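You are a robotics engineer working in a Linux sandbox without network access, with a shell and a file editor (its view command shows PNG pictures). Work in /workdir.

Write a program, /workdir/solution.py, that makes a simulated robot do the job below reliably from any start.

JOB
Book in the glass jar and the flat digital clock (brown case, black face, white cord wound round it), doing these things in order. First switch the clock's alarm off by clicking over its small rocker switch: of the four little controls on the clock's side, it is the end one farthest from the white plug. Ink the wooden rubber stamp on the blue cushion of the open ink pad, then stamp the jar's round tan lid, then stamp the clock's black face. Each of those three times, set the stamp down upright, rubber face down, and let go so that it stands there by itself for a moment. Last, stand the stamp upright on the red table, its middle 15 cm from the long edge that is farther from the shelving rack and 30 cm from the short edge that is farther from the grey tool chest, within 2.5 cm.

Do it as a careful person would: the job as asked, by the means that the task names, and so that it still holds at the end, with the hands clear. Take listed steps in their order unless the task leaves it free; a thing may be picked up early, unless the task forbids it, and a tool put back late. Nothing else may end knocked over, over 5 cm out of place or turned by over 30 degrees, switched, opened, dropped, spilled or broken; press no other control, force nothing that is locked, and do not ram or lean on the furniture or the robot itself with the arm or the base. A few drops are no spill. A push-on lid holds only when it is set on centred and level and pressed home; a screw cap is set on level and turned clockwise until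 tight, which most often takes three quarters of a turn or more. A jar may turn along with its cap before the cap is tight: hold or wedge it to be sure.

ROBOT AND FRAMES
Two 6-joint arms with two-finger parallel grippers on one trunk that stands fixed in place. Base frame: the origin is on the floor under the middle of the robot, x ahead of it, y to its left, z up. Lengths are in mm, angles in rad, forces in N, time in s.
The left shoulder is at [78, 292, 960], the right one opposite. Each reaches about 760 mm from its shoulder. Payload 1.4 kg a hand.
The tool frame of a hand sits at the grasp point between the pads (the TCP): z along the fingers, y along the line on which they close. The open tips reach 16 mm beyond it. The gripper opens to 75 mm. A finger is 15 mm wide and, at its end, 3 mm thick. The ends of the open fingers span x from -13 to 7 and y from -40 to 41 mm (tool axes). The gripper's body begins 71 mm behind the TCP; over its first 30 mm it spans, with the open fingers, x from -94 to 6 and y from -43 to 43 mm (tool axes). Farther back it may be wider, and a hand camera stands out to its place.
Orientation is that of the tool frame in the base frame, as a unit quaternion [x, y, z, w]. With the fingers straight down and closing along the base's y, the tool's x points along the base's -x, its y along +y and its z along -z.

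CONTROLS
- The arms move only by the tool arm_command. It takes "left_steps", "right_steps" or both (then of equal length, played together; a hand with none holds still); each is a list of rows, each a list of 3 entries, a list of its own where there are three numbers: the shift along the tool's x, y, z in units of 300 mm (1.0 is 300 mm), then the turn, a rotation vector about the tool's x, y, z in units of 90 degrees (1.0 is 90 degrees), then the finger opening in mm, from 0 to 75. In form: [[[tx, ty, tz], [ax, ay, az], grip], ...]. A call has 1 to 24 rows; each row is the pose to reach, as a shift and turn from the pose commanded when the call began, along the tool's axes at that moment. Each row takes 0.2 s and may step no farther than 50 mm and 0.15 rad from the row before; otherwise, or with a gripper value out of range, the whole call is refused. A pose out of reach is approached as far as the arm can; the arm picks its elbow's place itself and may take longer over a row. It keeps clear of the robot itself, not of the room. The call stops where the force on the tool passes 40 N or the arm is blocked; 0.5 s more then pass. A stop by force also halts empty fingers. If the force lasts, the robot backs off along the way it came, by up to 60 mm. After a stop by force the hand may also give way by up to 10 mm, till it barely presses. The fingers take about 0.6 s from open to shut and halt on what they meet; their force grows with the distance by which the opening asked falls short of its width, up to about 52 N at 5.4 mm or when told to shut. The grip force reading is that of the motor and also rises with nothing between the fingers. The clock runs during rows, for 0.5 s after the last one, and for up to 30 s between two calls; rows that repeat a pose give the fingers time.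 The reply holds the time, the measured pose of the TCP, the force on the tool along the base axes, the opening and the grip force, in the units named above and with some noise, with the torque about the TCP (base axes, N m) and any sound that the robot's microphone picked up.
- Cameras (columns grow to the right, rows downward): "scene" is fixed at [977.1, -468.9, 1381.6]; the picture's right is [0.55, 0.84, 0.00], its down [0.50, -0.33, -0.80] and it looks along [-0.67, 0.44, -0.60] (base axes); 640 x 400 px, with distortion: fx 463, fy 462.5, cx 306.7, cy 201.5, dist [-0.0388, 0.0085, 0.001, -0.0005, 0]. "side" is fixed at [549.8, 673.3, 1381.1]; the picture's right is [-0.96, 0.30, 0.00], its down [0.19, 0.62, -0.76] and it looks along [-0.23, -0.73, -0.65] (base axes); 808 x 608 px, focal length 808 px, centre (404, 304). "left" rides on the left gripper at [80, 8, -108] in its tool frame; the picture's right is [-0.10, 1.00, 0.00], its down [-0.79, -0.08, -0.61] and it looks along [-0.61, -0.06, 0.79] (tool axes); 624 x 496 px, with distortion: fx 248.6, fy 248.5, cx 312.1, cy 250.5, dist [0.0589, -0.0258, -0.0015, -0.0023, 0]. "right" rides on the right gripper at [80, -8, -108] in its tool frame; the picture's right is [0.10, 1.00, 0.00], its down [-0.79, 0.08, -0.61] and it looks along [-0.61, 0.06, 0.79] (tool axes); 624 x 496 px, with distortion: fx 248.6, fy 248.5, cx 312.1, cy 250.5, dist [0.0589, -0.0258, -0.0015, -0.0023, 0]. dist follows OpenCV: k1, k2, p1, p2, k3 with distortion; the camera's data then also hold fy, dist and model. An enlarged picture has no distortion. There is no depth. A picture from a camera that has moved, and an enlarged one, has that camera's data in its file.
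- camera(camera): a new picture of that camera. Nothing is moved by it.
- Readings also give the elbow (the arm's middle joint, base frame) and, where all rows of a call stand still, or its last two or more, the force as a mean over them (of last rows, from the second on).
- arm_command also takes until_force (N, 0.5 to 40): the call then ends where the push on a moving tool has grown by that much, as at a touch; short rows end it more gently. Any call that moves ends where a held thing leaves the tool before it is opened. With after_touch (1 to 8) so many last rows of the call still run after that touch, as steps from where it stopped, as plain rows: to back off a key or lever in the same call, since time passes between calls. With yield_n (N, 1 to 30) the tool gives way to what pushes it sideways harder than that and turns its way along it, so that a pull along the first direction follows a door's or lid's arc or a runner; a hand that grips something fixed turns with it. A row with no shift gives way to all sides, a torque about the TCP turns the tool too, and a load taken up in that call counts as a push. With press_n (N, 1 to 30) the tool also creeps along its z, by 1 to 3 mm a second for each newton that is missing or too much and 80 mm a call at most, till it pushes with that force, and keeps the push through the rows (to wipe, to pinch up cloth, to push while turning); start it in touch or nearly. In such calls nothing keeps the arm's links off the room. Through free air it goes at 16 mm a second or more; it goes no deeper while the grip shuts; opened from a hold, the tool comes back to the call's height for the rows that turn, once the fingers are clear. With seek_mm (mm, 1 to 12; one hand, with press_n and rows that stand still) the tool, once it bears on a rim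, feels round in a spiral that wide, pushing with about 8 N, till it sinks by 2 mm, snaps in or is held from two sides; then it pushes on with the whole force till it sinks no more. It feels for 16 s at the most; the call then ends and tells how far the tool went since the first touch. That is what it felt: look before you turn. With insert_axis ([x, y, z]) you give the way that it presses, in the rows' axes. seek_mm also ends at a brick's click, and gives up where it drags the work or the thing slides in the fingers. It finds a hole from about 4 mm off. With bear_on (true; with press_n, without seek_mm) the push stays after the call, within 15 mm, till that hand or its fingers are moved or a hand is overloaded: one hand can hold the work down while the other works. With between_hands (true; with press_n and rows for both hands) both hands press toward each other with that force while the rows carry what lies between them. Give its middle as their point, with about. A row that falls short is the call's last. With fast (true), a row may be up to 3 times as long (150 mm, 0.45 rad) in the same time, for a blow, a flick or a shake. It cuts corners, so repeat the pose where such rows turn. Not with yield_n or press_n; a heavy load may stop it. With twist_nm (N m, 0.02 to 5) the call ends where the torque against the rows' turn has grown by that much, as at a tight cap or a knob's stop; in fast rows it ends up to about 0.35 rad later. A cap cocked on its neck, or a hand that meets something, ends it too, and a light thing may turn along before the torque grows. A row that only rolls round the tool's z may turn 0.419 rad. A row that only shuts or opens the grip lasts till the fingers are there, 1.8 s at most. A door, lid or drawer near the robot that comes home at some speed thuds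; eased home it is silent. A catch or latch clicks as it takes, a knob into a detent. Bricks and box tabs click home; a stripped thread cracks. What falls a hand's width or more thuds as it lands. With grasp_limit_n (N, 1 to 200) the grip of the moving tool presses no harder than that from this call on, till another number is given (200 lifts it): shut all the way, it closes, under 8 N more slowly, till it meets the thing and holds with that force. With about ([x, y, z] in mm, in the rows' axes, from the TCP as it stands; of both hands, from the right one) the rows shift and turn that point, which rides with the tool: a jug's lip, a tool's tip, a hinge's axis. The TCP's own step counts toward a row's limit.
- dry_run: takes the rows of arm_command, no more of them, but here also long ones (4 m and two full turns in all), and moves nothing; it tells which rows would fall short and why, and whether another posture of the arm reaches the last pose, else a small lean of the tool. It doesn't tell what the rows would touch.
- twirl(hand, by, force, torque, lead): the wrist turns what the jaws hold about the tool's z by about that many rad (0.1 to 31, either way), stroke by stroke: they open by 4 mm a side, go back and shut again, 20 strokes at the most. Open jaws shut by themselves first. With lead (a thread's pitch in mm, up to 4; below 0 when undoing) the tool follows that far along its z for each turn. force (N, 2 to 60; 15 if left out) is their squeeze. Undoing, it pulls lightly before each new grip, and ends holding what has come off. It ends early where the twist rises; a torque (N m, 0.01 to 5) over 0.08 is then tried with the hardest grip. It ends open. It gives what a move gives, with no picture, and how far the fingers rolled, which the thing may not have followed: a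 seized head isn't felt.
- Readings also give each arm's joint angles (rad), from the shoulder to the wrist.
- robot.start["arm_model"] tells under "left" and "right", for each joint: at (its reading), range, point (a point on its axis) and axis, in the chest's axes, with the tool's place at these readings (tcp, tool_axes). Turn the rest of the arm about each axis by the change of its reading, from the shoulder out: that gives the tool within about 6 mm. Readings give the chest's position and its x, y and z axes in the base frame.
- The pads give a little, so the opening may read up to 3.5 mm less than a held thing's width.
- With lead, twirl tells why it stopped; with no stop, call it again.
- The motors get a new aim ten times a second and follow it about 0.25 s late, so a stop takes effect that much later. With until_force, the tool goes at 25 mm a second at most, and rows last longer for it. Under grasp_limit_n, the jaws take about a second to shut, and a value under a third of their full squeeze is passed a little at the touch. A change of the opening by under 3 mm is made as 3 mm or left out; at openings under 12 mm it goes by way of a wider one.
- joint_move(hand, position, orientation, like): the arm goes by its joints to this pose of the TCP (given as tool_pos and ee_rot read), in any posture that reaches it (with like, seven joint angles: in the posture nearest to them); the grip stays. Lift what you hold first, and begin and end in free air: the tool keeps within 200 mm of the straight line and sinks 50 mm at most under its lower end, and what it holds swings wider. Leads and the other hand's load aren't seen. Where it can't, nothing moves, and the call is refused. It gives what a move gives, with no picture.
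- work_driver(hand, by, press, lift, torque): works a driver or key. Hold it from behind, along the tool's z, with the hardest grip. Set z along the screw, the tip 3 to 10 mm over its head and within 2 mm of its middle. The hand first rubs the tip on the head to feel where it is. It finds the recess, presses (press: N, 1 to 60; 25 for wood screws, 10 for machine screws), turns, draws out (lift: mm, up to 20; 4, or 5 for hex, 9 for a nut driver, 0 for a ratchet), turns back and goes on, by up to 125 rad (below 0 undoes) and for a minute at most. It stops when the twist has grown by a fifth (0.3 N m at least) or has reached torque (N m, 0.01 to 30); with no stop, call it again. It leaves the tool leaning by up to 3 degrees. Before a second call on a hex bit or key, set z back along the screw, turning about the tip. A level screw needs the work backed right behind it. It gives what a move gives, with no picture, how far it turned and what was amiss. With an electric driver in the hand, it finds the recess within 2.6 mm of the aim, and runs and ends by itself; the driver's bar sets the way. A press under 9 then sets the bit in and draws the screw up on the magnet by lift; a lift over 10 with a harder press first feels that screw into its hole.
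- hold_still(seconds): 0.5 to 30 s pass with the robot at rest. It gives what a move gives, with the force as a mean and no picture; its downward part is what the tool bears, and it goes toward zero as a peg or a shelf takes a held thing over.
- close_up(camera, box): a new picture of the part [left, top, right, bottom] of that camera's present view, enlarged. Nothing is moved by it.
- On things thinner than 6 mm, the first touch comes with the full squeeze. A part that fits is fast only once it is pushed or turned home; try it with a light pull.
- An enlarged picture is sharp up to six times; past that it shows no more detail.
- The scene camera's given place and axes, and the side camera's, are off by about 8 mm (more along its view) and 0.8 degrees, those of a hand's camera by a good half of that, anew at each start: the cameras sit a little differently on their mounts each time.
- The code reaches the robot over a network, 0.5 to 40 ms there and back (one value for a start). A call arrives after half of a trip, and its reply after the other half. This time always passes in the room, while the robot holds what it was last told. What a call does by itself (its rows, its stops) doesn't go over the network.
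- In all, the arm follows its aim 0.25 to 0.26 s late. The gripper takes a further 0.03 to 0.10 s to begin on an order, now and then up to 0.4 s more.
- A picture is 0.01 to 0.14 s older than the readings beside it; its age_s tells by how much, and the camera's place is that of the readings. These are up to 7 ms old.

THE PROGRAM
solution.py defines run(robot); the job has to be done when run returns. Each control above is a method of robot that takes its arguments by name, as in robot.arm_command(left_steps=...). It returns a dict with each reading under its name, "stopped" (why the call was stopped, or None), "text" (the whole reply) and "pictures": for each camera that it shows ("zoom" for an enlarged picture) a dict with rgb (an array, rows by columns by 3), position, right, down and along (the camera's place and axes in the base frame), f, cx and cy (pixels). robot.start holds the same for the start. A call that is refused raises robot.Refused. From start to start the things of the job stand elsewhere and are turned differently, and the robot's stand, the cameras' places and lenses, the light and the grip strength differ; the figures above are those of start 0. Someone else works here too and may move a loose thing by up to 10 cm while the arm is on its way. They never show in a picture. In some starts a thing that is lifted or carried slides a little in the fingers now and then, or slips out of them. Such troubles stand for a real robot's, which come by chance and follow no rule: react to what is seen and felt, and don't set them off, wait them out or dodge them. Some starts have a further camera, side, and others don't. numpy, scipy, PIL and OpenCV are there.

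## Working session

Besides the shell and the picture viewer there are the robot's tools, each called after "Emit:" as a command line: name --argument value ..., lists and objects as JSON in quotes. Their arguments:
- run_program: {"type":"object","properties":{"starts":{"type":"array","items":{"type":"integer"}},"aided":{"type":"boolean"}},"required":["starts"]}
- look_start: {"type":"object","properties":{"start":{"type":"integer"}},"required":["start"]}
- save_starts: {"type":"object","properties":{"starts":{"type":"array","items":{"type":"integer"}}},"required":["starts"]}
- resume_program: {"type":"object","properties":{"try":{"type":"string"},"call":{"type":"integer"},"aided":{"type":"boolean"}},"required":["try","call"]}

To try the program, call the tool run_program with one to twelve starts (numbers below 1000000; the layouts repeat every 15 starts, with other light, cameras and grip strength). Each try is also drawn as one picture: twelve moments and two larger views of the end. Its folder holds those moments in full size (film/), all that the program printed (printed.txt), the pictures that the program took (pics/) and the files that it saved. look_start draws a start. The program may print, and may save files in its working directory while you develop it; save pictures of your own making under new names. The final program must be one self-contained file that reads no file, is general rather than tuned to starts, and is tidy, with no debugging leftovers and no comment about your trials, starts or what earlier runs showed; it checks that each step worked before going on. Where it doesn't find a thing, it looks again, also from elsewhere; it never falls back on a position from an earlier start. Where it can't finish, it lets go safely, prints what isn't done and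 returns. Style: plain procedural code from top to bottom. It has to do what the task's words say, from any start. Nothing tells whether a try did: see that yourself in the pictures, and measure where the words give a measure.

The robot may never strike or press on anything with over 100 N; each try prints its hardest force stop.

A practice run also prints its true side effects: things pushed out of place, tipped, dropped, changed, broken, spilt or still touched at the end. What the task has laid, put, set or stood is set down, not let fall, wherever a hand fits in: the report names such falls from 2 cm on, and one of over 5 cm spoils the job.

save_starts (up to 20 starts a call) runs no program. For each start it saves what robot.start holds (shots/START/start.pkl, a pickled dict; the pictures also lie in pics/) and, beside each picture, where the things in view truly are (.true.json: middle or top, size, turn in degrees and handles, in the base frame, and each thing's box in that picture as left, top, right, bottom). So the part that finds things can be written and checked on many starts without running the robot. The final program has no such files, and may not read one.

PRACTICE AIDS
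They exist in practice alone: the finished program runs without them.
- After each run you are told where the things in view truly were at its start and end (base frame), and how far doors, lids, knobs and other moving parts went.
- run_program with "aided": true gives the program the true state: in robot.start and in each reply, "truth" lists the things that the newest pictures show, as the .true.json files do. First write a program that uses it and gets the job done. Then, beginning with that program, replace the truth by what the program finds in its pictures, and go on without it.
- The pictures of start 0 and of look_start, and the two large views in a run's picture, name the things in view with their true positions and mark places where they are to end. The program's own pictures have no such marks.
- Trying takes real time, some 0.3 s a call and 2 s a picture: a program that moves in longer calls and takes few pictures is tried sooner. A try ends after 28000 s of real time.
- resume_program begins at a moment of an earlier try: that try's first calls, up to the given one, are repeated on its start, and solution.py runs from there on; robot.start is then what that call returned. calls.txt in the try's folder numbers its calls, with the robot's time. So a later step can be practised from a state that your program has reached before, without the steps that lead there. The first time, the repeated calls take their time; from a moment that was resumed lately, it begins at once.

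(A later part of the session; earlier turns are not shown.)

```bash
cd /workdir && wc -l src/*.py && cat src/1_head.py src/2_vision.py
```

```text
  146 src/1_head.py
  322 src/2_vision.py
  209 src/3_arm.py
  448 src/4_job.py
 1125 total
"""Switch the clock's alarm off, ink the stamp, stamp the jar's lid and the clock, and stand the stamp on its spot.

The left arm does the job, guided by its own camera. Things are found by fitting their known outlines to a picture.
Poses are 4 x 4 matrices in the base frame; a thing's origin is the middle of its foot. Lengths are in mm.
"""
import cv2
import numpy as np
from scipy.spatial.transform import Rotation
import pickle, time, traceback  # DBG

UP = np.array([0., 0., 1.])
LENS = np.array([80., 8., -107.6])
FINGER = np.array([[-31.7, .3, -21.5], [-17.6, 0, -1.1], [-3.5, -.2, 13.5], [5.9, 0, 14.3], [10.7, 0, 8.7],
                   [8.2, 2.1, 11.4], [8, 4.2, 1], [7.6, 7, -13.4], [9.4, 12.7, -31.4]])
OPEN = 75
STIFFNESS = np.array([80., 80., 80., 80., 20., 10., 10.])
KNOB = np.array([0., 0., 61.5])
SPOTS = dict(pad=(0, 0, 13), jar=(0, 0, 90), clock=(-16, 70, 47), table=(300, -150, 0))
SURE = dict(table=.4, clock=.5)
CONTROLS = (55.2, 21.2, -7.1, -39.6)
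PANEL = 122.
GRASP, SHALLOW_GRASP = np.array([-3., 0., -2.]), np.array([-1., 0., 7.])
FINGERTIP = np.array([0., 0., 15.])
PIVOT = np.array([CONTROLS[3], PANEL, 26.])
PUSH = PIVOT + [7.5, 7.5, -3.5]
HOLD = np.array([5., -35., 47.])
LOOKOUTS = [((430, 80, 1000), 15), ((340, 160, 960), 40), ((290, 190, 1010), 5), ((400, 260, 990), 20), ((360, 20, 990), 20)]

LOG = open('log.txt', 'w') if __name__ != 'lib' else None  # DBG
TAPE, CALLS = [], [0]  # DBG
def log(*a):  # DBG
    with np.printoptions(precision=1, suppress=True, linewidth=200):  # DBG
        print(*[round(float(x), 2) if isinstance(x, (float, np.floating)) else x for x in a], file=LOG, flush=True)  # DBG
def note(what, view, f):  # DBG
    log('   ' + what, f['kind'], brief(f['pose']), f['count'], f['share'])  # DBG
    TAPE.append(('fit', view.get('n'), f['kind'], f['pose'], f['count'], f['share']))  # DBG
def truth(job, *names):  # DBG
    return [(t['name'][:9], t.get('top', t.get('centre')), t.get('yaw'), t.get('tilt'), t.get('now')) for t in job['reply'].get('truth', []) if t['name'] in names]  # DBG
def brief(T):  # DBG
    return '(%.1f %.1f %.1f yaw %.1f lean %.1f)' % (*T[:3, 3], np.degrees(yaw_of(T)), np.degrees(lean_of(T)))  # DBG


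# Geometry

def pose(place=(0, 0, 0), turn=(0, 0, 0)):
    T = np.eye(4)
    T[:3, :3], T[:3, 3] = cv2.Rodrigues(np.array(turn, float))[0], place
    return T


def apply(T, points):
    return np.asarray(points) @ T[:3, :3].T + T[:3, 3]


def inverse(T):
    return np.linalg.inv(T)


def nudged(T, x):
    """T shifted by x[:3] and turned about its own origin by x[3:], both in the base's axes."""
    return pose(T[:3, 3] + x[:3], x[3:]) @ pose(-T[:3, 3]) @ T


def turn_of(T):
    return Rotation.from_matrix(T[:3, :3]).as_rotvec()


def yaw_of(T):
    return np.arctan2(T[1, 0], T[0, 0])


def lean_of(T):
    return np.arccos(np.clip(T[2, 2], -1, 1))


def upright(T):
    return lean_of(T) < .5


def distance(A, B):
    return np.linalg.norm(A[:3, 3] - B[:3, 3])


def unit(v):
    return v / (np.linalg.norm(v, axis=-1, keepdims=True) + 1e-12)


def ramp(x, zero, one):
    return np.clip((x - zero) / (one - zero), 0, 1)


def solve(misfit, x, spread, scale, rounds=3):
    """Robust least squares on pixel misfits, with x expected within `spread` of zero."""
    for _ in range(rounds):
        r = misfit(x)
        J = np.column_stack([(misfit(x + d) - r) / d.sum() for d in np.diag(spread * 1e-4)])
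        weight = .25 / (1 + (r / scale) ** 2) ** 2
        x = x - np.linalg.solve(J.T @ (J * weight[:, None]) + np.diag(spread ** -2.), J.T @ (weight * r) + x / spread ** 2)
    return x


# Shapes: for each thing, groups of convex parts with the colour that fills them

def lathe(*profile):
    a = np.linspace(0, 2 * np.pi, 36, endpoint=False)
    return np.vstack([np.c_[r * np.cos(a), r * np.sin(a), 0 * a + z] for r, z in profile])


def rectangle(x0, x1, y0, y1, z):
    return np.array([[x0, y0, z], [x0, y1, z], [x1, y1, z], [x1, y0, z]], float)


def block(x0, x1, y0, y1, z0, z1):
    return np.vstack([rectangle(x0, x1, y0, y1, z0), rectangle(x0, x1, y0, y1, z1)])


def rounded(corners, radius):
    return np.vstack([corners + d for d in lathe((radius, 0))[::3]])


BALL = lathe(*[(15.9 * np.sin(a), KNOB[2] + 15.9 * np.cos(a)) for a in np.linspace(0, 2.4, 13)], (7.3, 36))
SHAPES = dict(
    stamp=[('wood', [rounded(block(-27.3, 27.3, -11.5, 11.5, 6, 16.5), 3), lathe((8.3, 16.5), (7.3, 36)), BALL])],
    jar=[('wood', [lathe((34.7, 75), (34.7, 88.5), (33.2, 90))])],
    pad=[('blue', [rectangle(-50, 50, -31.3, 31.3, 14)])],
    table=[('table', [rectangle(0, 1578, -911, 0, 0)])],
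    clock=[('brown', [block(-88.5, 89.5, -124, PANEL, 0, 50)]),
           ('not brown', [rectangle(-80.4, 73.2, -113, 116, 49.5)]),
           ('display', [rectangle(-15.3, 36, -77, 81, 47.3)]),
           ('not brown', [block(x - w, x + w, PANEL, PANEL + 4.5, 26 - h, 26 + h)
                          for x, w, h in zip(CONTROLS, (4.5, 4.5, 4.5, 9.5), (4.5, 4.5, 4.5, 6))])])
ROCKER = [np.array([[x, y, z] for x, y in half for z in (-6, 6)], float)
          for half in ([(-.7, 3.1), (7.7, 6.4), (9.1, 0), (-1, 0)], [(0, 3.1), (-9.7, 2.7), (-9.1, 0), (0, 0)])]
SHAPES.update(on=[('not brown', ROCKER)], off=[('not brown', [half * [-1, 1, 1] for half in ROCKER])])
THINGS = ['table', 'pad', 'jar', 'stamp', 'clock']
CORDS = [[(-88, 76), (-60, 93), (-30, 97), (15, 99)], [(-88, 45), (-40, 42), (20, 28), (60, 23), (88, 27)],
         [(-88, 16), (-30, 20), (20, 29), (88, 34)], [(-88, -10), (-30, -1), (30, 6), (88, 11)]]
PLUG = [(15, 94), (15, 104), (57, 114), (57, 85)]
BULK = [('pad', block(-56, 56, -109, 109, 0, 16)), *[('jar', block(-x, x, -y, y, 0, 90)) for x, y in ((35, 13), (26, 26), (13, 35))],
        ('clock', block(-95, 95, -124, 126, 0, 58)), ('clock', block(15, 72, 85, 114, 0, 65)),
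        ('stamp', block(-31, 31, -16, 16, 0, 18)), ('stamp', block(-16, 16, -16, 16, 0, 78))]
SOLE = np.array([[x, y, 0.] for x in (-30, 0, 30) for y in (-15, 15)])
HAND = np.array([[x, y, z] for xs, ys, zs in (((-6, 7), (-41, -20, 0, 20, 41), (16,)), ((-30, 10), (-52, -26, 0, 26, 52), (-30,)),
                                              ((-94, -45, 8), (-62, -30, 0, 30, 62), (-71, -101, -150)),
                                              ((60, 80), (-14, 8, 30), (-95, -125)), ((97,), (-14, 8, 30), (-97, -118)))
                 for x in xs for y in ys for z in zs], float)


# Pictures

def grey_gains(rgb):
    pixels = cv2.blur(rgb, (5, 5))[::4, ::4].reshape(-1, 3).astype(float)
    pixels, gains = pixels[(pixels.max(1) < 245) & (pixels.max(1) > 60)], np.ones(3)
    for limit in (.35, .2, .12):
        grey = pixels[np.ptp(pixels * gains, axis=1) < limit * (pixels * gains).max(1)]
        if len(grey) > 50:
            gains = 1 / np.median(grey / grey.mean(1, keepdims=True), 0)
    return gains


def read_pose(reply, hand='left'):
    return pose(reply[hand + '_tool_pos'], Rotation.from_quat(reply[hand + '_ee_rot']).as_rotvec())


def rolled(twist, angles):
    """The hand's twist against its readings, in the tool's axes: it arises before the last joint."""
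    return pose(turn=UP * angles[-1]) @ twist @ pose(turn=-UP * angles[-1])


def make_view(job, picture):
    """A picture with its camera, and maps of how well each pixel matches the colours of the things."""
    image = cv2.GaussianBlur(picture['rgb'].astype(np.float32), (0, 0), .8) * np.float32(job['gains'] / 255)
    hue, sat, value = cv2.split(cv2.cvtColor(image, cv2.COLOR_RGB2HSV))
    hue = (hue + 60) % 360 - 60

    def band(a, b, c, d, dull, rich):
        return ramp(hue, a, b) * ramp(hue, d, c) * ramp(sat, dull, rich) * ramp(value, .04, .08)

    view = {'image': image, 'value': value, 'table': band(-35, -25, 11, 15, .08, .2), 'wood': band(19, 24, 52, 60, .15, .3),
            'blue': band(195, 205, 238, 248, .2, .4), 'display': band(-25, -18, -2, 4, .4, .6),
            'brown': band(7, 12, 25, 30, .1, .2), 'white': ramp(value, .45, .6) * ramp(sat, .25, .15),
            'read': read_pose(job['reply']), 'angles': job['reply']['left_joint angles'],
            'mount': np.eye(4), 'grip': job['reply']['left_grip_width'],
            'f': np.array([picture['f'], picture.get('fy', picture['f'])]), 'c': np.array([picture['cx'], picture['cy']]),
            'dist': np.array(picture.get('dist', np.zeros(5)), float)}
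    view['not brown'] = 1 - view['brown']
    view['mount'][:3, :3] = view['read'][:3, :3].T @ np.column_stack([picture['right'], picture['down'], picture['along']])
    seat_view(job, view)
    return view


def seat_view(job, view):
    """Place the view's camera by the hand's calibration, and mark what the gripper hides."""
    view['mount'][:3, 3] = job['lens']
    view['tool'] = view['read'] @ rolled(job['twist'], view['angles'])
    view['camera'] = view['tool'] @ view['mount']
    view['hidden'] = np.zeros(view['value'].shape, np.uint8)
    cover(view, view['tool'], [block(-94, 6, -62, 62, -95, -71)])
    for side in (1, -1):
        finger = np.r_[FINGER, block(-45, 10, 0, 24, -71, -60)] + [0, view['grip'] / 2, 0]
        cover(view, view['tool'], [finger * [1, side, 1]])


def cover(view, T, parts):
    for part in parts:
        hull = cv2.convexHull(np.clip(project(view, apply(T, part)), -5000, 5000).astype(np.int32))
        cv2.fillConvexPoly(view['hidden'], hull, 1)
        cv2.polylines(view['hidden'], [hull], True, 1, 5)


def project(view, points, camera=None):
    camera = view['camera'] if camera is None else camera
    d = (np.atleast_2d(points) - camera[:3, 3]) @ camera[:3, :3]
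    x, y = (d[:, :2] / np.maximum(d[:, 2:], .01)).T
    k1, k2, p1, p2 = view['dist'][:4]
    r2 = np.minimum(x * x + y * y, 3)
    s = 1 + k1 * r2 + k2 * r2 * r2
    return np.c_[x * s + 2 * p1 * x * y + p2 * (r2 + 2 * x * x), y * s + p1 * (r2 + 2 * y * y) + 2 * p2 * x * y] * view['f'] + view['c']


def on_plane(view, pixels, z):
    lens = np.array([[view['f'][0], 0, view['c'][0]], [0, view['f'][1], view['c'][1]], [0, 0, 1]])
    xy = cv2.undistortPoints(np.asarray(pixels, float).reshape(-1, 1, 2), lens, view['dist']).reshape(-1, 2)
    rays, eye = np.c_[xy, np.ones(len(xy))] @ view['camera'][:3, :3].T, view['camera'][:3, 3]
    return eye + rays * min(z - eye[2], -1) / np.minimum(rays[:, 2:], -1e-3)


def sample(image, pixels, outside=None):
    pixels = np.clip(pixels, -9999, 9999).astype(np.float32)
    border = dict(borderMode=cv2.BORDER_REPLICATE) if outside is None else dict(borderValue=outside)
    return cv2.remap(image, pixels[..., 0], pixels[..., 1], cv2.INTER_LINEAR, **border)


def in_sight(view, pixels):
    return sample(view['hidden'], pixels[None], 1)[0] == 0


# Fitting outlines to a picture

def outline(view, T, parts):
    """Points along the silhouette of the parts (in the thing's frame), with their outward directions in the picture."""
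    eye = apply(inverse(T), view['camera'][:3, 3])
    ahead = unit(unit(np.vstack(parts) - eye).mean(0))
    right = unit(np.cross(ahead, [.3, .2, .9]))
    axes = np.c_[right, np.cross(ahead, right), ahead]

    def flat(points):
        d = (points - eye) @ axes
        return d[:, :2] / np.maximum(d[:, 2:], 1)

    loops = [P[cv2.convexHull(flat(P).astype(np.float32), returnPoints=False).ravel()] if np.ptp(P[:, 2]) else P for P in parts]
    found = []
    for loop in loops:
        closed = np.r_[loop, loop[:1]]
        way = np.r_[0, np.cumsum(np.linalg.norm(np.diff(closed, axis=0), axis=1))]
        dense = np.column_stack([np.interp(np.arange(0, way[-1], max(.3, way[-1] / 3000)), way, column) for column in closed.T])
        pixels = project(view, apply(T, dense))
        steps = np.diff(pixels, axis=0)
        keep = np.diff(np.r_[0, np.cumsum(np.linalg.norm(steps, axis=1)) // 3]) > 0
        keep &= np.linalg.norm(dense[:-1] - eye, axis=1) < 800
        points, outward = dense[:-1][keep], unit(steps[keep])[:, ::-1] * [1, -1]
        keep = np.ones(len(points), bool)
        for other in loops:
            if other is not loop:
                corners = flat(other)
                out = unit(np.roll(corners, -1, 0) - corners)[:, ::-1] * [1, -1]
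                keep &= (flat(points) @ out.T - (corners * out).sum(1)).max(1) > -1e-3
        found.append(np.c_[points, outward][keep])
    return np.hsplit(np.vstack(found), [3])


def find_edges(view, inside, pixels, outward, reach):
    """Where, along each outward direction, the colour `inside` ends at a sharp edge; and whether it does."""
    k, rows = np.arange(-reach - 3, reach + 4.), np.arange(len(pixels))
    line = pixels[:, None] + k[:, None] * outward[:, None]
    match, colour = sample(inside, line), sample(view['image'], line)
    slope = np.linalg.norm(colour[:, 2:] - colour[:, :-2], axis=2)
    drop = (match[:, :-6] + match[:, 1:-5] - match[:, 5:-1] - match[:, 6:]) / 2
    best = (np.clip(drop, 0, 1) * np.sqrt(slope[:, 2:-2]) * (1 - .4 * (k[3:-3] / reach) ** 2)).argmax(1)
    near = slope[rows[:, None], best[:, None] + np.arange(5)]
    near = (near - near.min(1, keepdims=True)) ** 2 + 1e-12
    offset = k[best + 3] + near @ np.arange(-2, 3) / near.sum(1)
    return pixels + offset[:, None] * outward, drop[rows, best] > .4


def match_outline(view, kind, T, reach):
    """The thing's visible outline points, their directions and the edges found for them, and how many were looked for."""
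    eye, found, sought = apply(inverse(T), view['camera'][:3, 3]), [np.zeros((0, 7))], 0
    for colour, parts in SHAPES[kind]:
        from_above = np.ptp(parts[0][:, 2]) > 0 or eye[2] - parts[0][0, 2] > 25
        if not from_above or (kind == 'clock' and len(parts) > 1 and eye[1] < PANEL + 40):
            continue
        points, outward = outline(view, T, parts)
        pixels = project(view, apply(T, points))
        if not len(points):
            continue
        keep = in_sight(view, pixels + 3 * outward) & in_sight(view, pixels - 3 * outward)
        if kind == 'stamp':
            keep &= (points[:, 2] > 7) | (abs(points[:, 0]) > 27)    # a white label covers one long side
        if keep.any():
            edges, ok = find_edges(view, view[colour], pixels[keep], outward[keep], reach)
            found.append(np.c_[points[keep], outward[keep], edges][ok & in_sight(view, edges)])
            sought += keep.sum()
    return np.vstack(found), sought


def edge_misfit(view, matches, T, camera=None):
    return ((project(view, apply(T, matches[:, :3]), camera) - matches[:, 5:]) * matches[:, 3:5]).sum(1)


def fit(view, kind, guess, spread, reaches=(14, 9, 5, 3, 3)):
    """The pose near `guess` that suits the picture best, with the count and share of outline points that agree."""
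    x = np.zeros(6)
    for reach in reaches:
        matches, sought = match_outline(view, kind, nudged(guess, x), reach)
        if len(matches) < 10:
            return dict(kind=kind, pose=guess, sought=sought, count=0, share=0.)
        x = solve(lambda x: edge_misfit(view, matches, nudged(guess, x)), x, np.array(spread, float), max(1.2, reach / 2))
    agree = abs(edge_misfit(view, matches, nudged(guess, x))) < 1.5
    if kind == 'table' and (abs(matches[agree, :2]) > 1).sum(0).min() < 25:
        agree[:] = False    # one edge alone does not fix the corner
    return dict(kind=kind, pose=nudged(guess, x), sought=sought, count=agree.sum(), share=agree.sum() / sought,
                view=view, matches=matches[agree])


def merit(found):
    return found['count'] * found['share']


def convincing(found, slack=0.):
    return found['count'] >= 20 and found['share'] >= SURE.get(found['kind'], .6) - slack


def best_fit(view, kind, guesses, spread):
    """The best fit from any of the guesses, or None if even that is not convincing."""
    fits = [fit(view, kind, guess, spread) for guess in guesses]
    for f in sorted(fits, key=lambda f: -merit(f))[:1]:  # DBG
        note('best%d' % len(fits), view, f)  # DBG
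    return max(filter(convincing, fits), key=merit, default=None)


# First guesses

def blobs(view, colour, z, least, most):
    """Middles, on the plane z, of the patches of a colour whose area is between `least` and `most` square mm."""
    mask = cv2.morphologyEx(np.uint8((view[colour] > .5) & (view['hidden'] == 0)), cv2.MORPH_OPEN, np.ones((3, 3)))
    _, _, stats, middles = cv2.connectedComponentsWithStats(mask)
    found = []
    for pixels, middle in zip(stats[1:, cv2.CC_STAT_AREA], middles[1:]):
        place = on_plane(view, middle, z)[0]
        depth = (place - view['camera'][:3, 3]) @ view['camera'][:3, 2]
        if depth < 700 and least < pixels * (depth / view['f'][0]) ** 2 < most:
            found.append((pixels, place))
    return [place for _, place in sorted(found, key=lambda f: -f[0])[:5]]


def table_guesses(view, z):
    """The table's corner at which the robot stands: x runs along its long edge, to the robot's left."""
    mask = cv2.morphologyEx(np.uint8((view['table'] > .5) & (view['hidden'] == 0)), cv2.MORPH_OPEN, np.ones((7, 7)))
    patches = cv2.findContours(mask, cv2.RETR_EXTERNAL, cv2.CHAIN_APPROX_NONE)[0]
    if not patches:
        return []
    rim = on_plane(view, max(patches, key=cv2.contourArea), z)
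    rim = rim[np.linalg.norm(rim - view['camera'][:3, 3], axis=1) < 700]
    if len(rim) < 50:
        return []
    hull = cv2.approxPolyDP(cv2.convexHull(np.float32(rim[:, :2])), 6, True)[:, 0]
    guesses = []
    for side in sorted(np.roll(hull, -1, 0) - hull, key=lambda s: -np.hypot(*s))[:5]:
        axes = pose(turn=UP * (np.arctan2(side[1], side[0]) % (np.pi / 2)))
        local = rim @ axes[:3, :3]
        guesses.append(axes @ pose((local[:, 0].min(), local[:, 1].max(), z)))
    return guesses


def clock_guesses(view, z):
    """Matches of a drawing of the clock's top against the picture, as seen from straight above."""
    step, half = 4, 40
    origin = np.r_[view['camera'][:2, 3] - 600, z + 50]
    grid = origin + step * np.dstack([*np.meshgrid(np.arange(300), np.arange(300)), np.zeros((300, 300))])
    pixels = project(view, grid.reshape(-1, 3)).reshape(300, 300, 2)
    layers = np.dstack([view['brown'], view['display'], view['white']]) * (view['hidden'] == 0)[..., None]
    seen = sample(np.float32(layers), pixels, 0)
    matches = []
    for yaw in np.radians(np.arange(0, 360, 6)):
        def cells(points):
            flat = np.array(points, float)[:, :2] @ pose(turn=UP * yaw)[:2, :2].T
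            return np.int32(np.round(flat / step + half))

        drawing = np.zeros((2 * half + 1, 2 * half + 1, 3), np.float32)
        for (_, parts), colour in zip(SHAPES['clock'], ((1, 0, 0), (-.3, -.3, -.1), (0, 1, 0))):
            cv2.fillConvexPoly(drawing, cells(parts[0][:4]), colour)
        cv2.polylines(drawing, [cells(cord) for cord in CORDS], False, (0, 0, 1))
        cv2.fillConvexPoly(drawing, cells(PLUG), (0, 0, 1))
        _, score, _, cell = cv2.minMaxLoc(cv2.matchTemplate(seen, drawing, cv2.TM_CCORR))
        matches.append((score, pose(np.r_[origin[:2] + step * (np.array(cell) + half), z], UP * yaw)))
    return [T for _, T in sorted(matches, key=lambda m: -m[0])[:4]]


def lying_guesses(view, z):
    """Rough poses at which the stamp may lie, on a side or on an end, on the level z."""
    return [pose(place, UP * yaw) @ pose(turn=turn) @ pose(UP * -33) for place in blobs(view, 'wood', z + 18, 600, 5000)
            for yaw in np.radians(np.arange(0, 360, 30)) for turn in ((np.pi / 2, 0, 0), (0, 1.85, 0))]


def guesses_for(view, kind, z):
    """Rough upright poses at which a thing may stand on the level z."""
    if kind in ('table', 'clock'):
        return table_guesses(view, z) if kind == 'table' else clock_guesses(view, z)
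    colour, height, least, most, yaws = dict(stamp=('wood', 35, 700, 5000, 4), jar=('wood', 85, 1200, 9000, 1),
                                             pad=('blue', 14, 1000, 11000, 6))[kind]
    return [pose(place - UP * height, UP * np.pi * k / yaws)
            for place in blobs(view, colour, z + height, least, most) for k in range(yaws)]


# Calibration of the hand

def calibrate_lens(job, views):
    """Where the camera sits on the gripper, from the outlines of the open fingers."""
    points, onward = [], []
    for side in (1, -1):
        rim = ((FINGER + [0, OPEN / 2, 0]) * [1, side, 1])[::side]
        for a, b in zip(rim, rim[1:]):
            points += [a + (b - a) * (k + .5) / 6 for k in range(6)]
            onward += [a + (b - a) * (k + .6) / 6 for k in range(6)]
    points, x, first = np.array(points), np.zeros(3), views[0]
    for reach in (16, 10, 6, 3):
        camera = pose(LENS + x, turn_of(first['mount']))
        pixels = project(first, points, camera)
        outward = unit(project(first, np.array(onward), camera) - pixels)[:, ::-1] * [1, -1]
        matches = []
        for view in views:
            shade = np.percentile(sample(view['value'], (pixels - 5 * outward)[None]), 40)
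            edges, ok = find_edges(view, ramp(view['value'], shade + .17, shade + .07), pixels, outward, reach)
            matches.append(np.c_[points, outward, edges][ok])
        matches = np.vstack(matches)
        x = solve(lambda x: edge_misfit(first, matches, np.eye(4), pose(LENS + x, turn_of(camera))), x, np.full(3, 6.), max(1, reach / 3))
    log('lens', x, len(matches), (abs(edge_misfit(first, matches, np.eye(4), pose(LENS + x, turn_of(camera)))) < 1.5).sum())  # DBG
    job['lens'] = LENS + x


def calibrate_hand(job, views, sightings):
    """How the hand is truly turned against its readings, the table's height and the things' places, from several views."""
    first = {s['kind']: s['pose'] for s in sorted(sightings, key=lambda s: s['count'])}
    kinds = list(first)
    spread = np.array([.1] * 3 + [40] + [40, 40, .3] * len(kinds) + ([2.5] * 3 + [.007] * 3) * len(views))

    def unpack(x):
        places = {kind: pose((*(first[kind][:2, 3] + d[:2]), job['level'] + x[3]), UP * (yaw_of(first[kind]) + d[2]))
                  for kind, d in zip(kinds, x[4:].reshape(-1, 3))}
        slack = x[4 + 3 * len(kinds):].reshape(-1, 6)
        return places, {id(v): nudged(v['tool'] @ rolled(pose(turn=x[:3]), v['angles']), d) @ v['mount']
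                        for v, d in zip(views, slack)}

    def misfit(x):
        places, cameras = unpack(x)
        parts = []
        for s in sightings:
            flip = np.pi * round((yaw_of(s['pose']) - yaw_of(first[s['kind']])) / np.pi)
            parts.append(edge_misfit(s['view'], s['matches'], places[s['kind']] @ pose(turn=UP * flip), cameras[id(s['view'])]))
        return np.concatenate(parts)

    x = np.zeros(len(spread))
    for scale in (40, 10, 3, 1.5):
        x = solve(misfit, x, spread, scale)
    log('hand', np.degrees(x[:3]), job['level'] + x[3], (abs(misfit(x)) < 1.5).mean(), x[4 + 3 * len(kinds):].reshape(-1, 6)[:, :3].ravel())  # DBG
    job['places'].update(unpack(x)[0])
    job['twist'], job['level'] = job['twist'] @ pose(turn=x[:3]), job['level'] + x[3]
```

```bash
cd /workdir && cat src/3_arm.py
```

```text
# The arm

def joints(job):
    return np.array(job['reply'][job['side'] + '_joint angles'])


def hand_pose(job):
    return read_pose(job['reply'], job['side']) @ rolled(job['twist'], joints(job))


def hand_at(place, heading, tilt, point=(0, 0, 0)):
    """The hand with its tool point at `place`, its fingers closing level and tilted from straight down toward the heading."""
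    return pose(place, UP * heading) @ pose(turn=(0, np.pi - tilt, 0)) @ pose(-np.array(point, float))


def bearing(job, place):
    """The heading in which the arm points straight at a place."""
    x, y = place[:2] - apply(job['chest'], job['model']['point'][0])[:2]
    return np.arctan2(y, x)


def heading_of(hand):
    return np.arctan2(hand[1, 2], hand[0, 2]) if abs(hand[2, 1]) > .3 else np.arctan2(-hand[0, 1], hand[1, 1])


def backed(hand, back, up):
    heading = heading_of(hand)
    return pose((-back * np.cos(heading), -back * np.sin(heading), up)) @ hand


def arm_at(job, angles):
    """The hand's pose at these joint angles, and how each joint shifts and turns it."""
    model, T, lines = job['model'], job['chest'], []
    for point, axis, change in zip(np.array(model['point']), unit(np.array(model['axis'])), np.subtract(angles, model['at'])):
        lines.append((apply(T, point), T[:3, :3] @ axis))
        T = T @ pose(point, axis * change) @ pose(-point)
    home = pose(model['tcp'])
    home[:3, :3] = np.transpose(model['tool_axes'])
    T, (pivots, axes) = T @ home @ rolled(job['twist'], angles), np.transpose(lines, (1, 0, 2))
    return T, np.c_[np.cross(axes, T[:3, 3] - pivots), axes].T


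def reach_margin(job, hand):
    """How far (rad) the joints stay from their limits and the elbow from straight with the hand there; -1 out of reach."""
    angles, limits, scale = np.array(job['model']['at']), np.array(job['model']['range']), np.repeat([1, 200], 3)
    limits[3, 0] = .3
    for _ in range(25):
        T, J = arm_at(job, angles)
        error, J = np.r_[hand[:3, 3] - T[:3, 3], turn_of(hand @ inverse(T))] * scale, J * scale[:, None]
        if np.linalg.norm(error) < 1:
            return np.minimum(angles - limits[:, 0], limits[:, 1] - angles)[J.any(0)].min()
        step = J.T @ np.linalg.solve(J @ J.T + 25 * np.eye(6), error)
        angles = np.clip(angles + step / max(1, abs(step).max() / .5), *limits.T)
    return -1


def ground_under(job, points, margin, ignore, floor=0.):
    """The height of whatever stands under each point, or else that of a floor so far over the table."""
    ground = np.full(len(points), job['level'] + floor)
    for kind, corners in BULK:
        if kind in job['places'] and kind not in ignore:
            flat = pose(job['places'][kind][:3, 3] * [1, 1, 0], UP * yaw_of(job['places'][kind]))
            box, local = apply(inverse(flat) @ job['places'][kind], corners), apply(inverse(flat), points)
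            over = ((local > box.min(0) - margin) & (local < box.max(0) + margin))[:, :2].all(1)
            ground[over] = np.maximum(ground[over], box[:, 2].max())
    return ground


def headroom(job, hand, ignore=(), floor=0.):
    """The least height of the hand, and of a stamp that it carries, over what is under them."""
    points, half = HAND.copy(), max(job['grip'], 36) / 2 + 8 - HAND[:, 2] / 4
    points[:, 1] = np.clip(HAND[:, 1], -half, half)
    if job['held'] is not None and 'stamp' not in ignore:
        points = np.r_[points, apply(job['held'], SOLE)]
    return (apply(hand, points)[:, 2] - ground_under(job, apply(hand, points), 6., ignore, floor)).min()


def between(A, B, share):
    step = inverse(A) @ B
    return A @ pose(step[:3, 3] * share, turn_of(step) * share)


def command(job, rows, **options):
    job['reply'], job['aim'] = job['robot'].arm_command(**{job['side'] + '_steps': rows}, **options), None
    TAPE.append(('cmd', job['side'], rows[-1], {k: v for k, v in job['reply'].items() if k != 'pictures'}))  # DBG
    odd = [l for l in job['reply']['text'].split('\n') if not l.startswith(('left_', 'right_', 'time', 'chest')) and 'joints allow' not in l]  # DBG
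    if odd or job['reply']['stopped']:  # DBG
        log('   !!', odd, job['reply']['stopped'])  # DBG
    CALLS[0] += 1  # DBG


def rows_for(job, start, goal):
    """Rows for a straight move, gentle enough not to set the soft arm swinging; and whether they go the whole way."""
    twist = rolled(job['twist'], joints(job))
    step = twist @ inverse(start) @ goal @ inverse(twist)
    shift, turn = step[:3, 3], turn_of(step)
    length, angle = np.linalg.norm(shift), np.linalg.norm(turn)
    count = int(max(2.8 * max(length, 150 * angle) ** (1 / 3) - 1, length / 18, angle / .07)) + 1
    s = np.arange(1, min(count, 24) + 1) / min(count, 24)
    shares = s ** 3 * (10 - 15 * s + 6 * s * s) * min(1, 24 / count)
    return [[list(shift * k / 300), list(turn * k / (np.pi / 2)), job['grip']] for k in shares], count <= 24


def move(job, goal):
    """Move the hand straight to a pose. Returns False if the move was stopped or does not get there."""
    for _ in range(4):
        rows, whole = rows_for(job, hand_pose(job), goal)
        command(job, rows)
        log('  move%s %d' % (job['side'][0], len(rows)), brief(goal @ pose(turn=(0, np.pi, 0))), 'err', hand_pose(job)[:3, 3] - goal[:3, 3], np.degrees(turn_of(hand_pose(job) @ inverse(goal))), 'F', np.array(job['reply'][job['side'] + '_wrist_force']), 'w', job['reply'][job['side'] + '_grip_width'], 'el', joints(job)[3], 't', job['reply']['time'], '#', CALLS[0])  # DBG
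        if whole or job['reply']['stopped']:
            break
    return whole and not job['reply']['stopped']


def settle(job, goal, within, rounds=6):
    """Move to a pose, then take up what the soft joints left over."""
    for _ in range(rounds):
        if not move(job, goal):
            return False
        if distance(hand_pose(job), goal) < within:
            break
    return distance(hand_pose(job), goal) < within + 4


def lower(job, goal, step, doubt):
    """Sink step by step until the hand no longer follows; tells whether that is within `doubt` of the goal's height."""
    gaps = [hand_pose(job)[2, 3] - goal[2, 3]]
    while len(gaps) < 25 and gaps[-1] > -doubt:
        if not move(job, backed(between(hand_pose(job), backed(goal, 0, gaps[-1]), .6), 0, -step)):
            break
        gaps.append(hand_pose(job)[2, 3] - goal[2, 3])
        patience = int(np.clip(1 + 2 * gaps[-1] / step, doubt / 8, 6))    # sticking joints also halt the hand for a while
        if len(gaps) > patience and gaps[-1 - patience] - gaps[-1] < .6 * step:
            log('  lowered', np.array(gaps), np.array(job['reply'][job['side'] + '_wrist_force']))  # DBG
            return gaps[-1] < doubt
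    log('  NOT lowered', np.array(gaps))  # DBG
    return False


def bear(job, force):
    """Push with the fingertips, by commanding the hand as far beyond its place as the soft joints need for the force."""
    hand, (here, J) = hand_pose(job), arm_at(job, joints(job))
    torques = J.T @ np.r_[force, np.cross(hand[:3, :3] @ FINGERTIP, force)] / 1000
    goal = hand @ inverse(here) @ arm_at(job, joints(job) + torques / STIFFNESS)[0]
    command(job, rows_for(job, hand if job['aim'] is None else job['aim'], goal)[0])
    job['aim'] = goal


def ease(job):
    if job['aim'] is not None:
        bear(job, np.zeros(3))


def set_grip(job, opening, **options):
    job['grip'] = opening
    command(job, [[[0, 0, 0], [0, 0, 0], opening]] * 2, **options)
    log('  grip', opening, job['reply']['left_grip_width'], job['reply']['left_finger_force'], 'at', hand_pose(job)[:3, 3], 'F', np.array(job['reply']['left_wrist_force']))  # DBG


def within_reach(job, hand):
    """The pose, drawn toward the shoulder as far as it takes to reach it."""
    heading = bearing(job, hand[:3, 3])
    for back in (0, 20, 40, 70, 100, 140, -20, -50):
        drawn = pose((-back * np.cos(heading), -back * np.sin(heading), 0)) @ hand
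        if reach_margin(job, drawn) > .05:
            return drawn
    return hand


def travel(job, goal):
    """Move the hand to a pose by the lowest way that passes clear of everything, even if a thing has been moved."""
    ends, ways = [hand_pose(job), goal], []
    at_ends = min(15., *[headroom(job, T) - 1 for T in ends])

    def spare(hand):
        midway = min(np.linalg.norm((hand - T)[:2, 3]) for T in ends) > 60
        wanted = 15. if min(distance(hand, T) for T in ends) > 30 else at_ends
        return headroom(job, hand, floor=85. * midway) - wanted

    for extra in (None, 0, 25, 50, 80, 120, 170):
        way = list(ends)
        if extra is not None:
            top = max(T[2, 3] for T in ends) + extra
            way[1:1] = [within_reach(job, backed(T, 0, top - T[2, 3])) for T in ends if top > T[2, 3] + 5]
        ways.append((min(spare(between(A, B, k)) for A, B in zip(way, way[1:]) for k in np.linspace(0, 1, 25)), way))
        if ways[-1][0] >= 0:
            break
    log(' travel', len(ways), [round(w[0]) for w in ways])  # DBG
    return all(move(job, T) for T in max(ways, key=lambda w: w[0])[1][1:])


def rise(job):
    """Lift the hand straight up until it is over everything that stands on the table."""
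    short = job['level'] + 190 - hand_pose(job)[2, 3]
    if short > 20:
        move(job, within_reach(job, backed(hand_pose(job), 0, short)))


def park(helper):
    """Take the right hand off the clock, up, and away to its own side."""
    rest = hand_at(np.array([270., -440., 1010.]), 0., 0.)
    ease(helper)
    if hand_pose(helper)[2, 3] < 900:
        move(helper, backed(hand_pose(helper), 10, 30))
    if distance(hand_pose(helper), rest) > 40:
        rise(helper)
        move(helper, rest)
```

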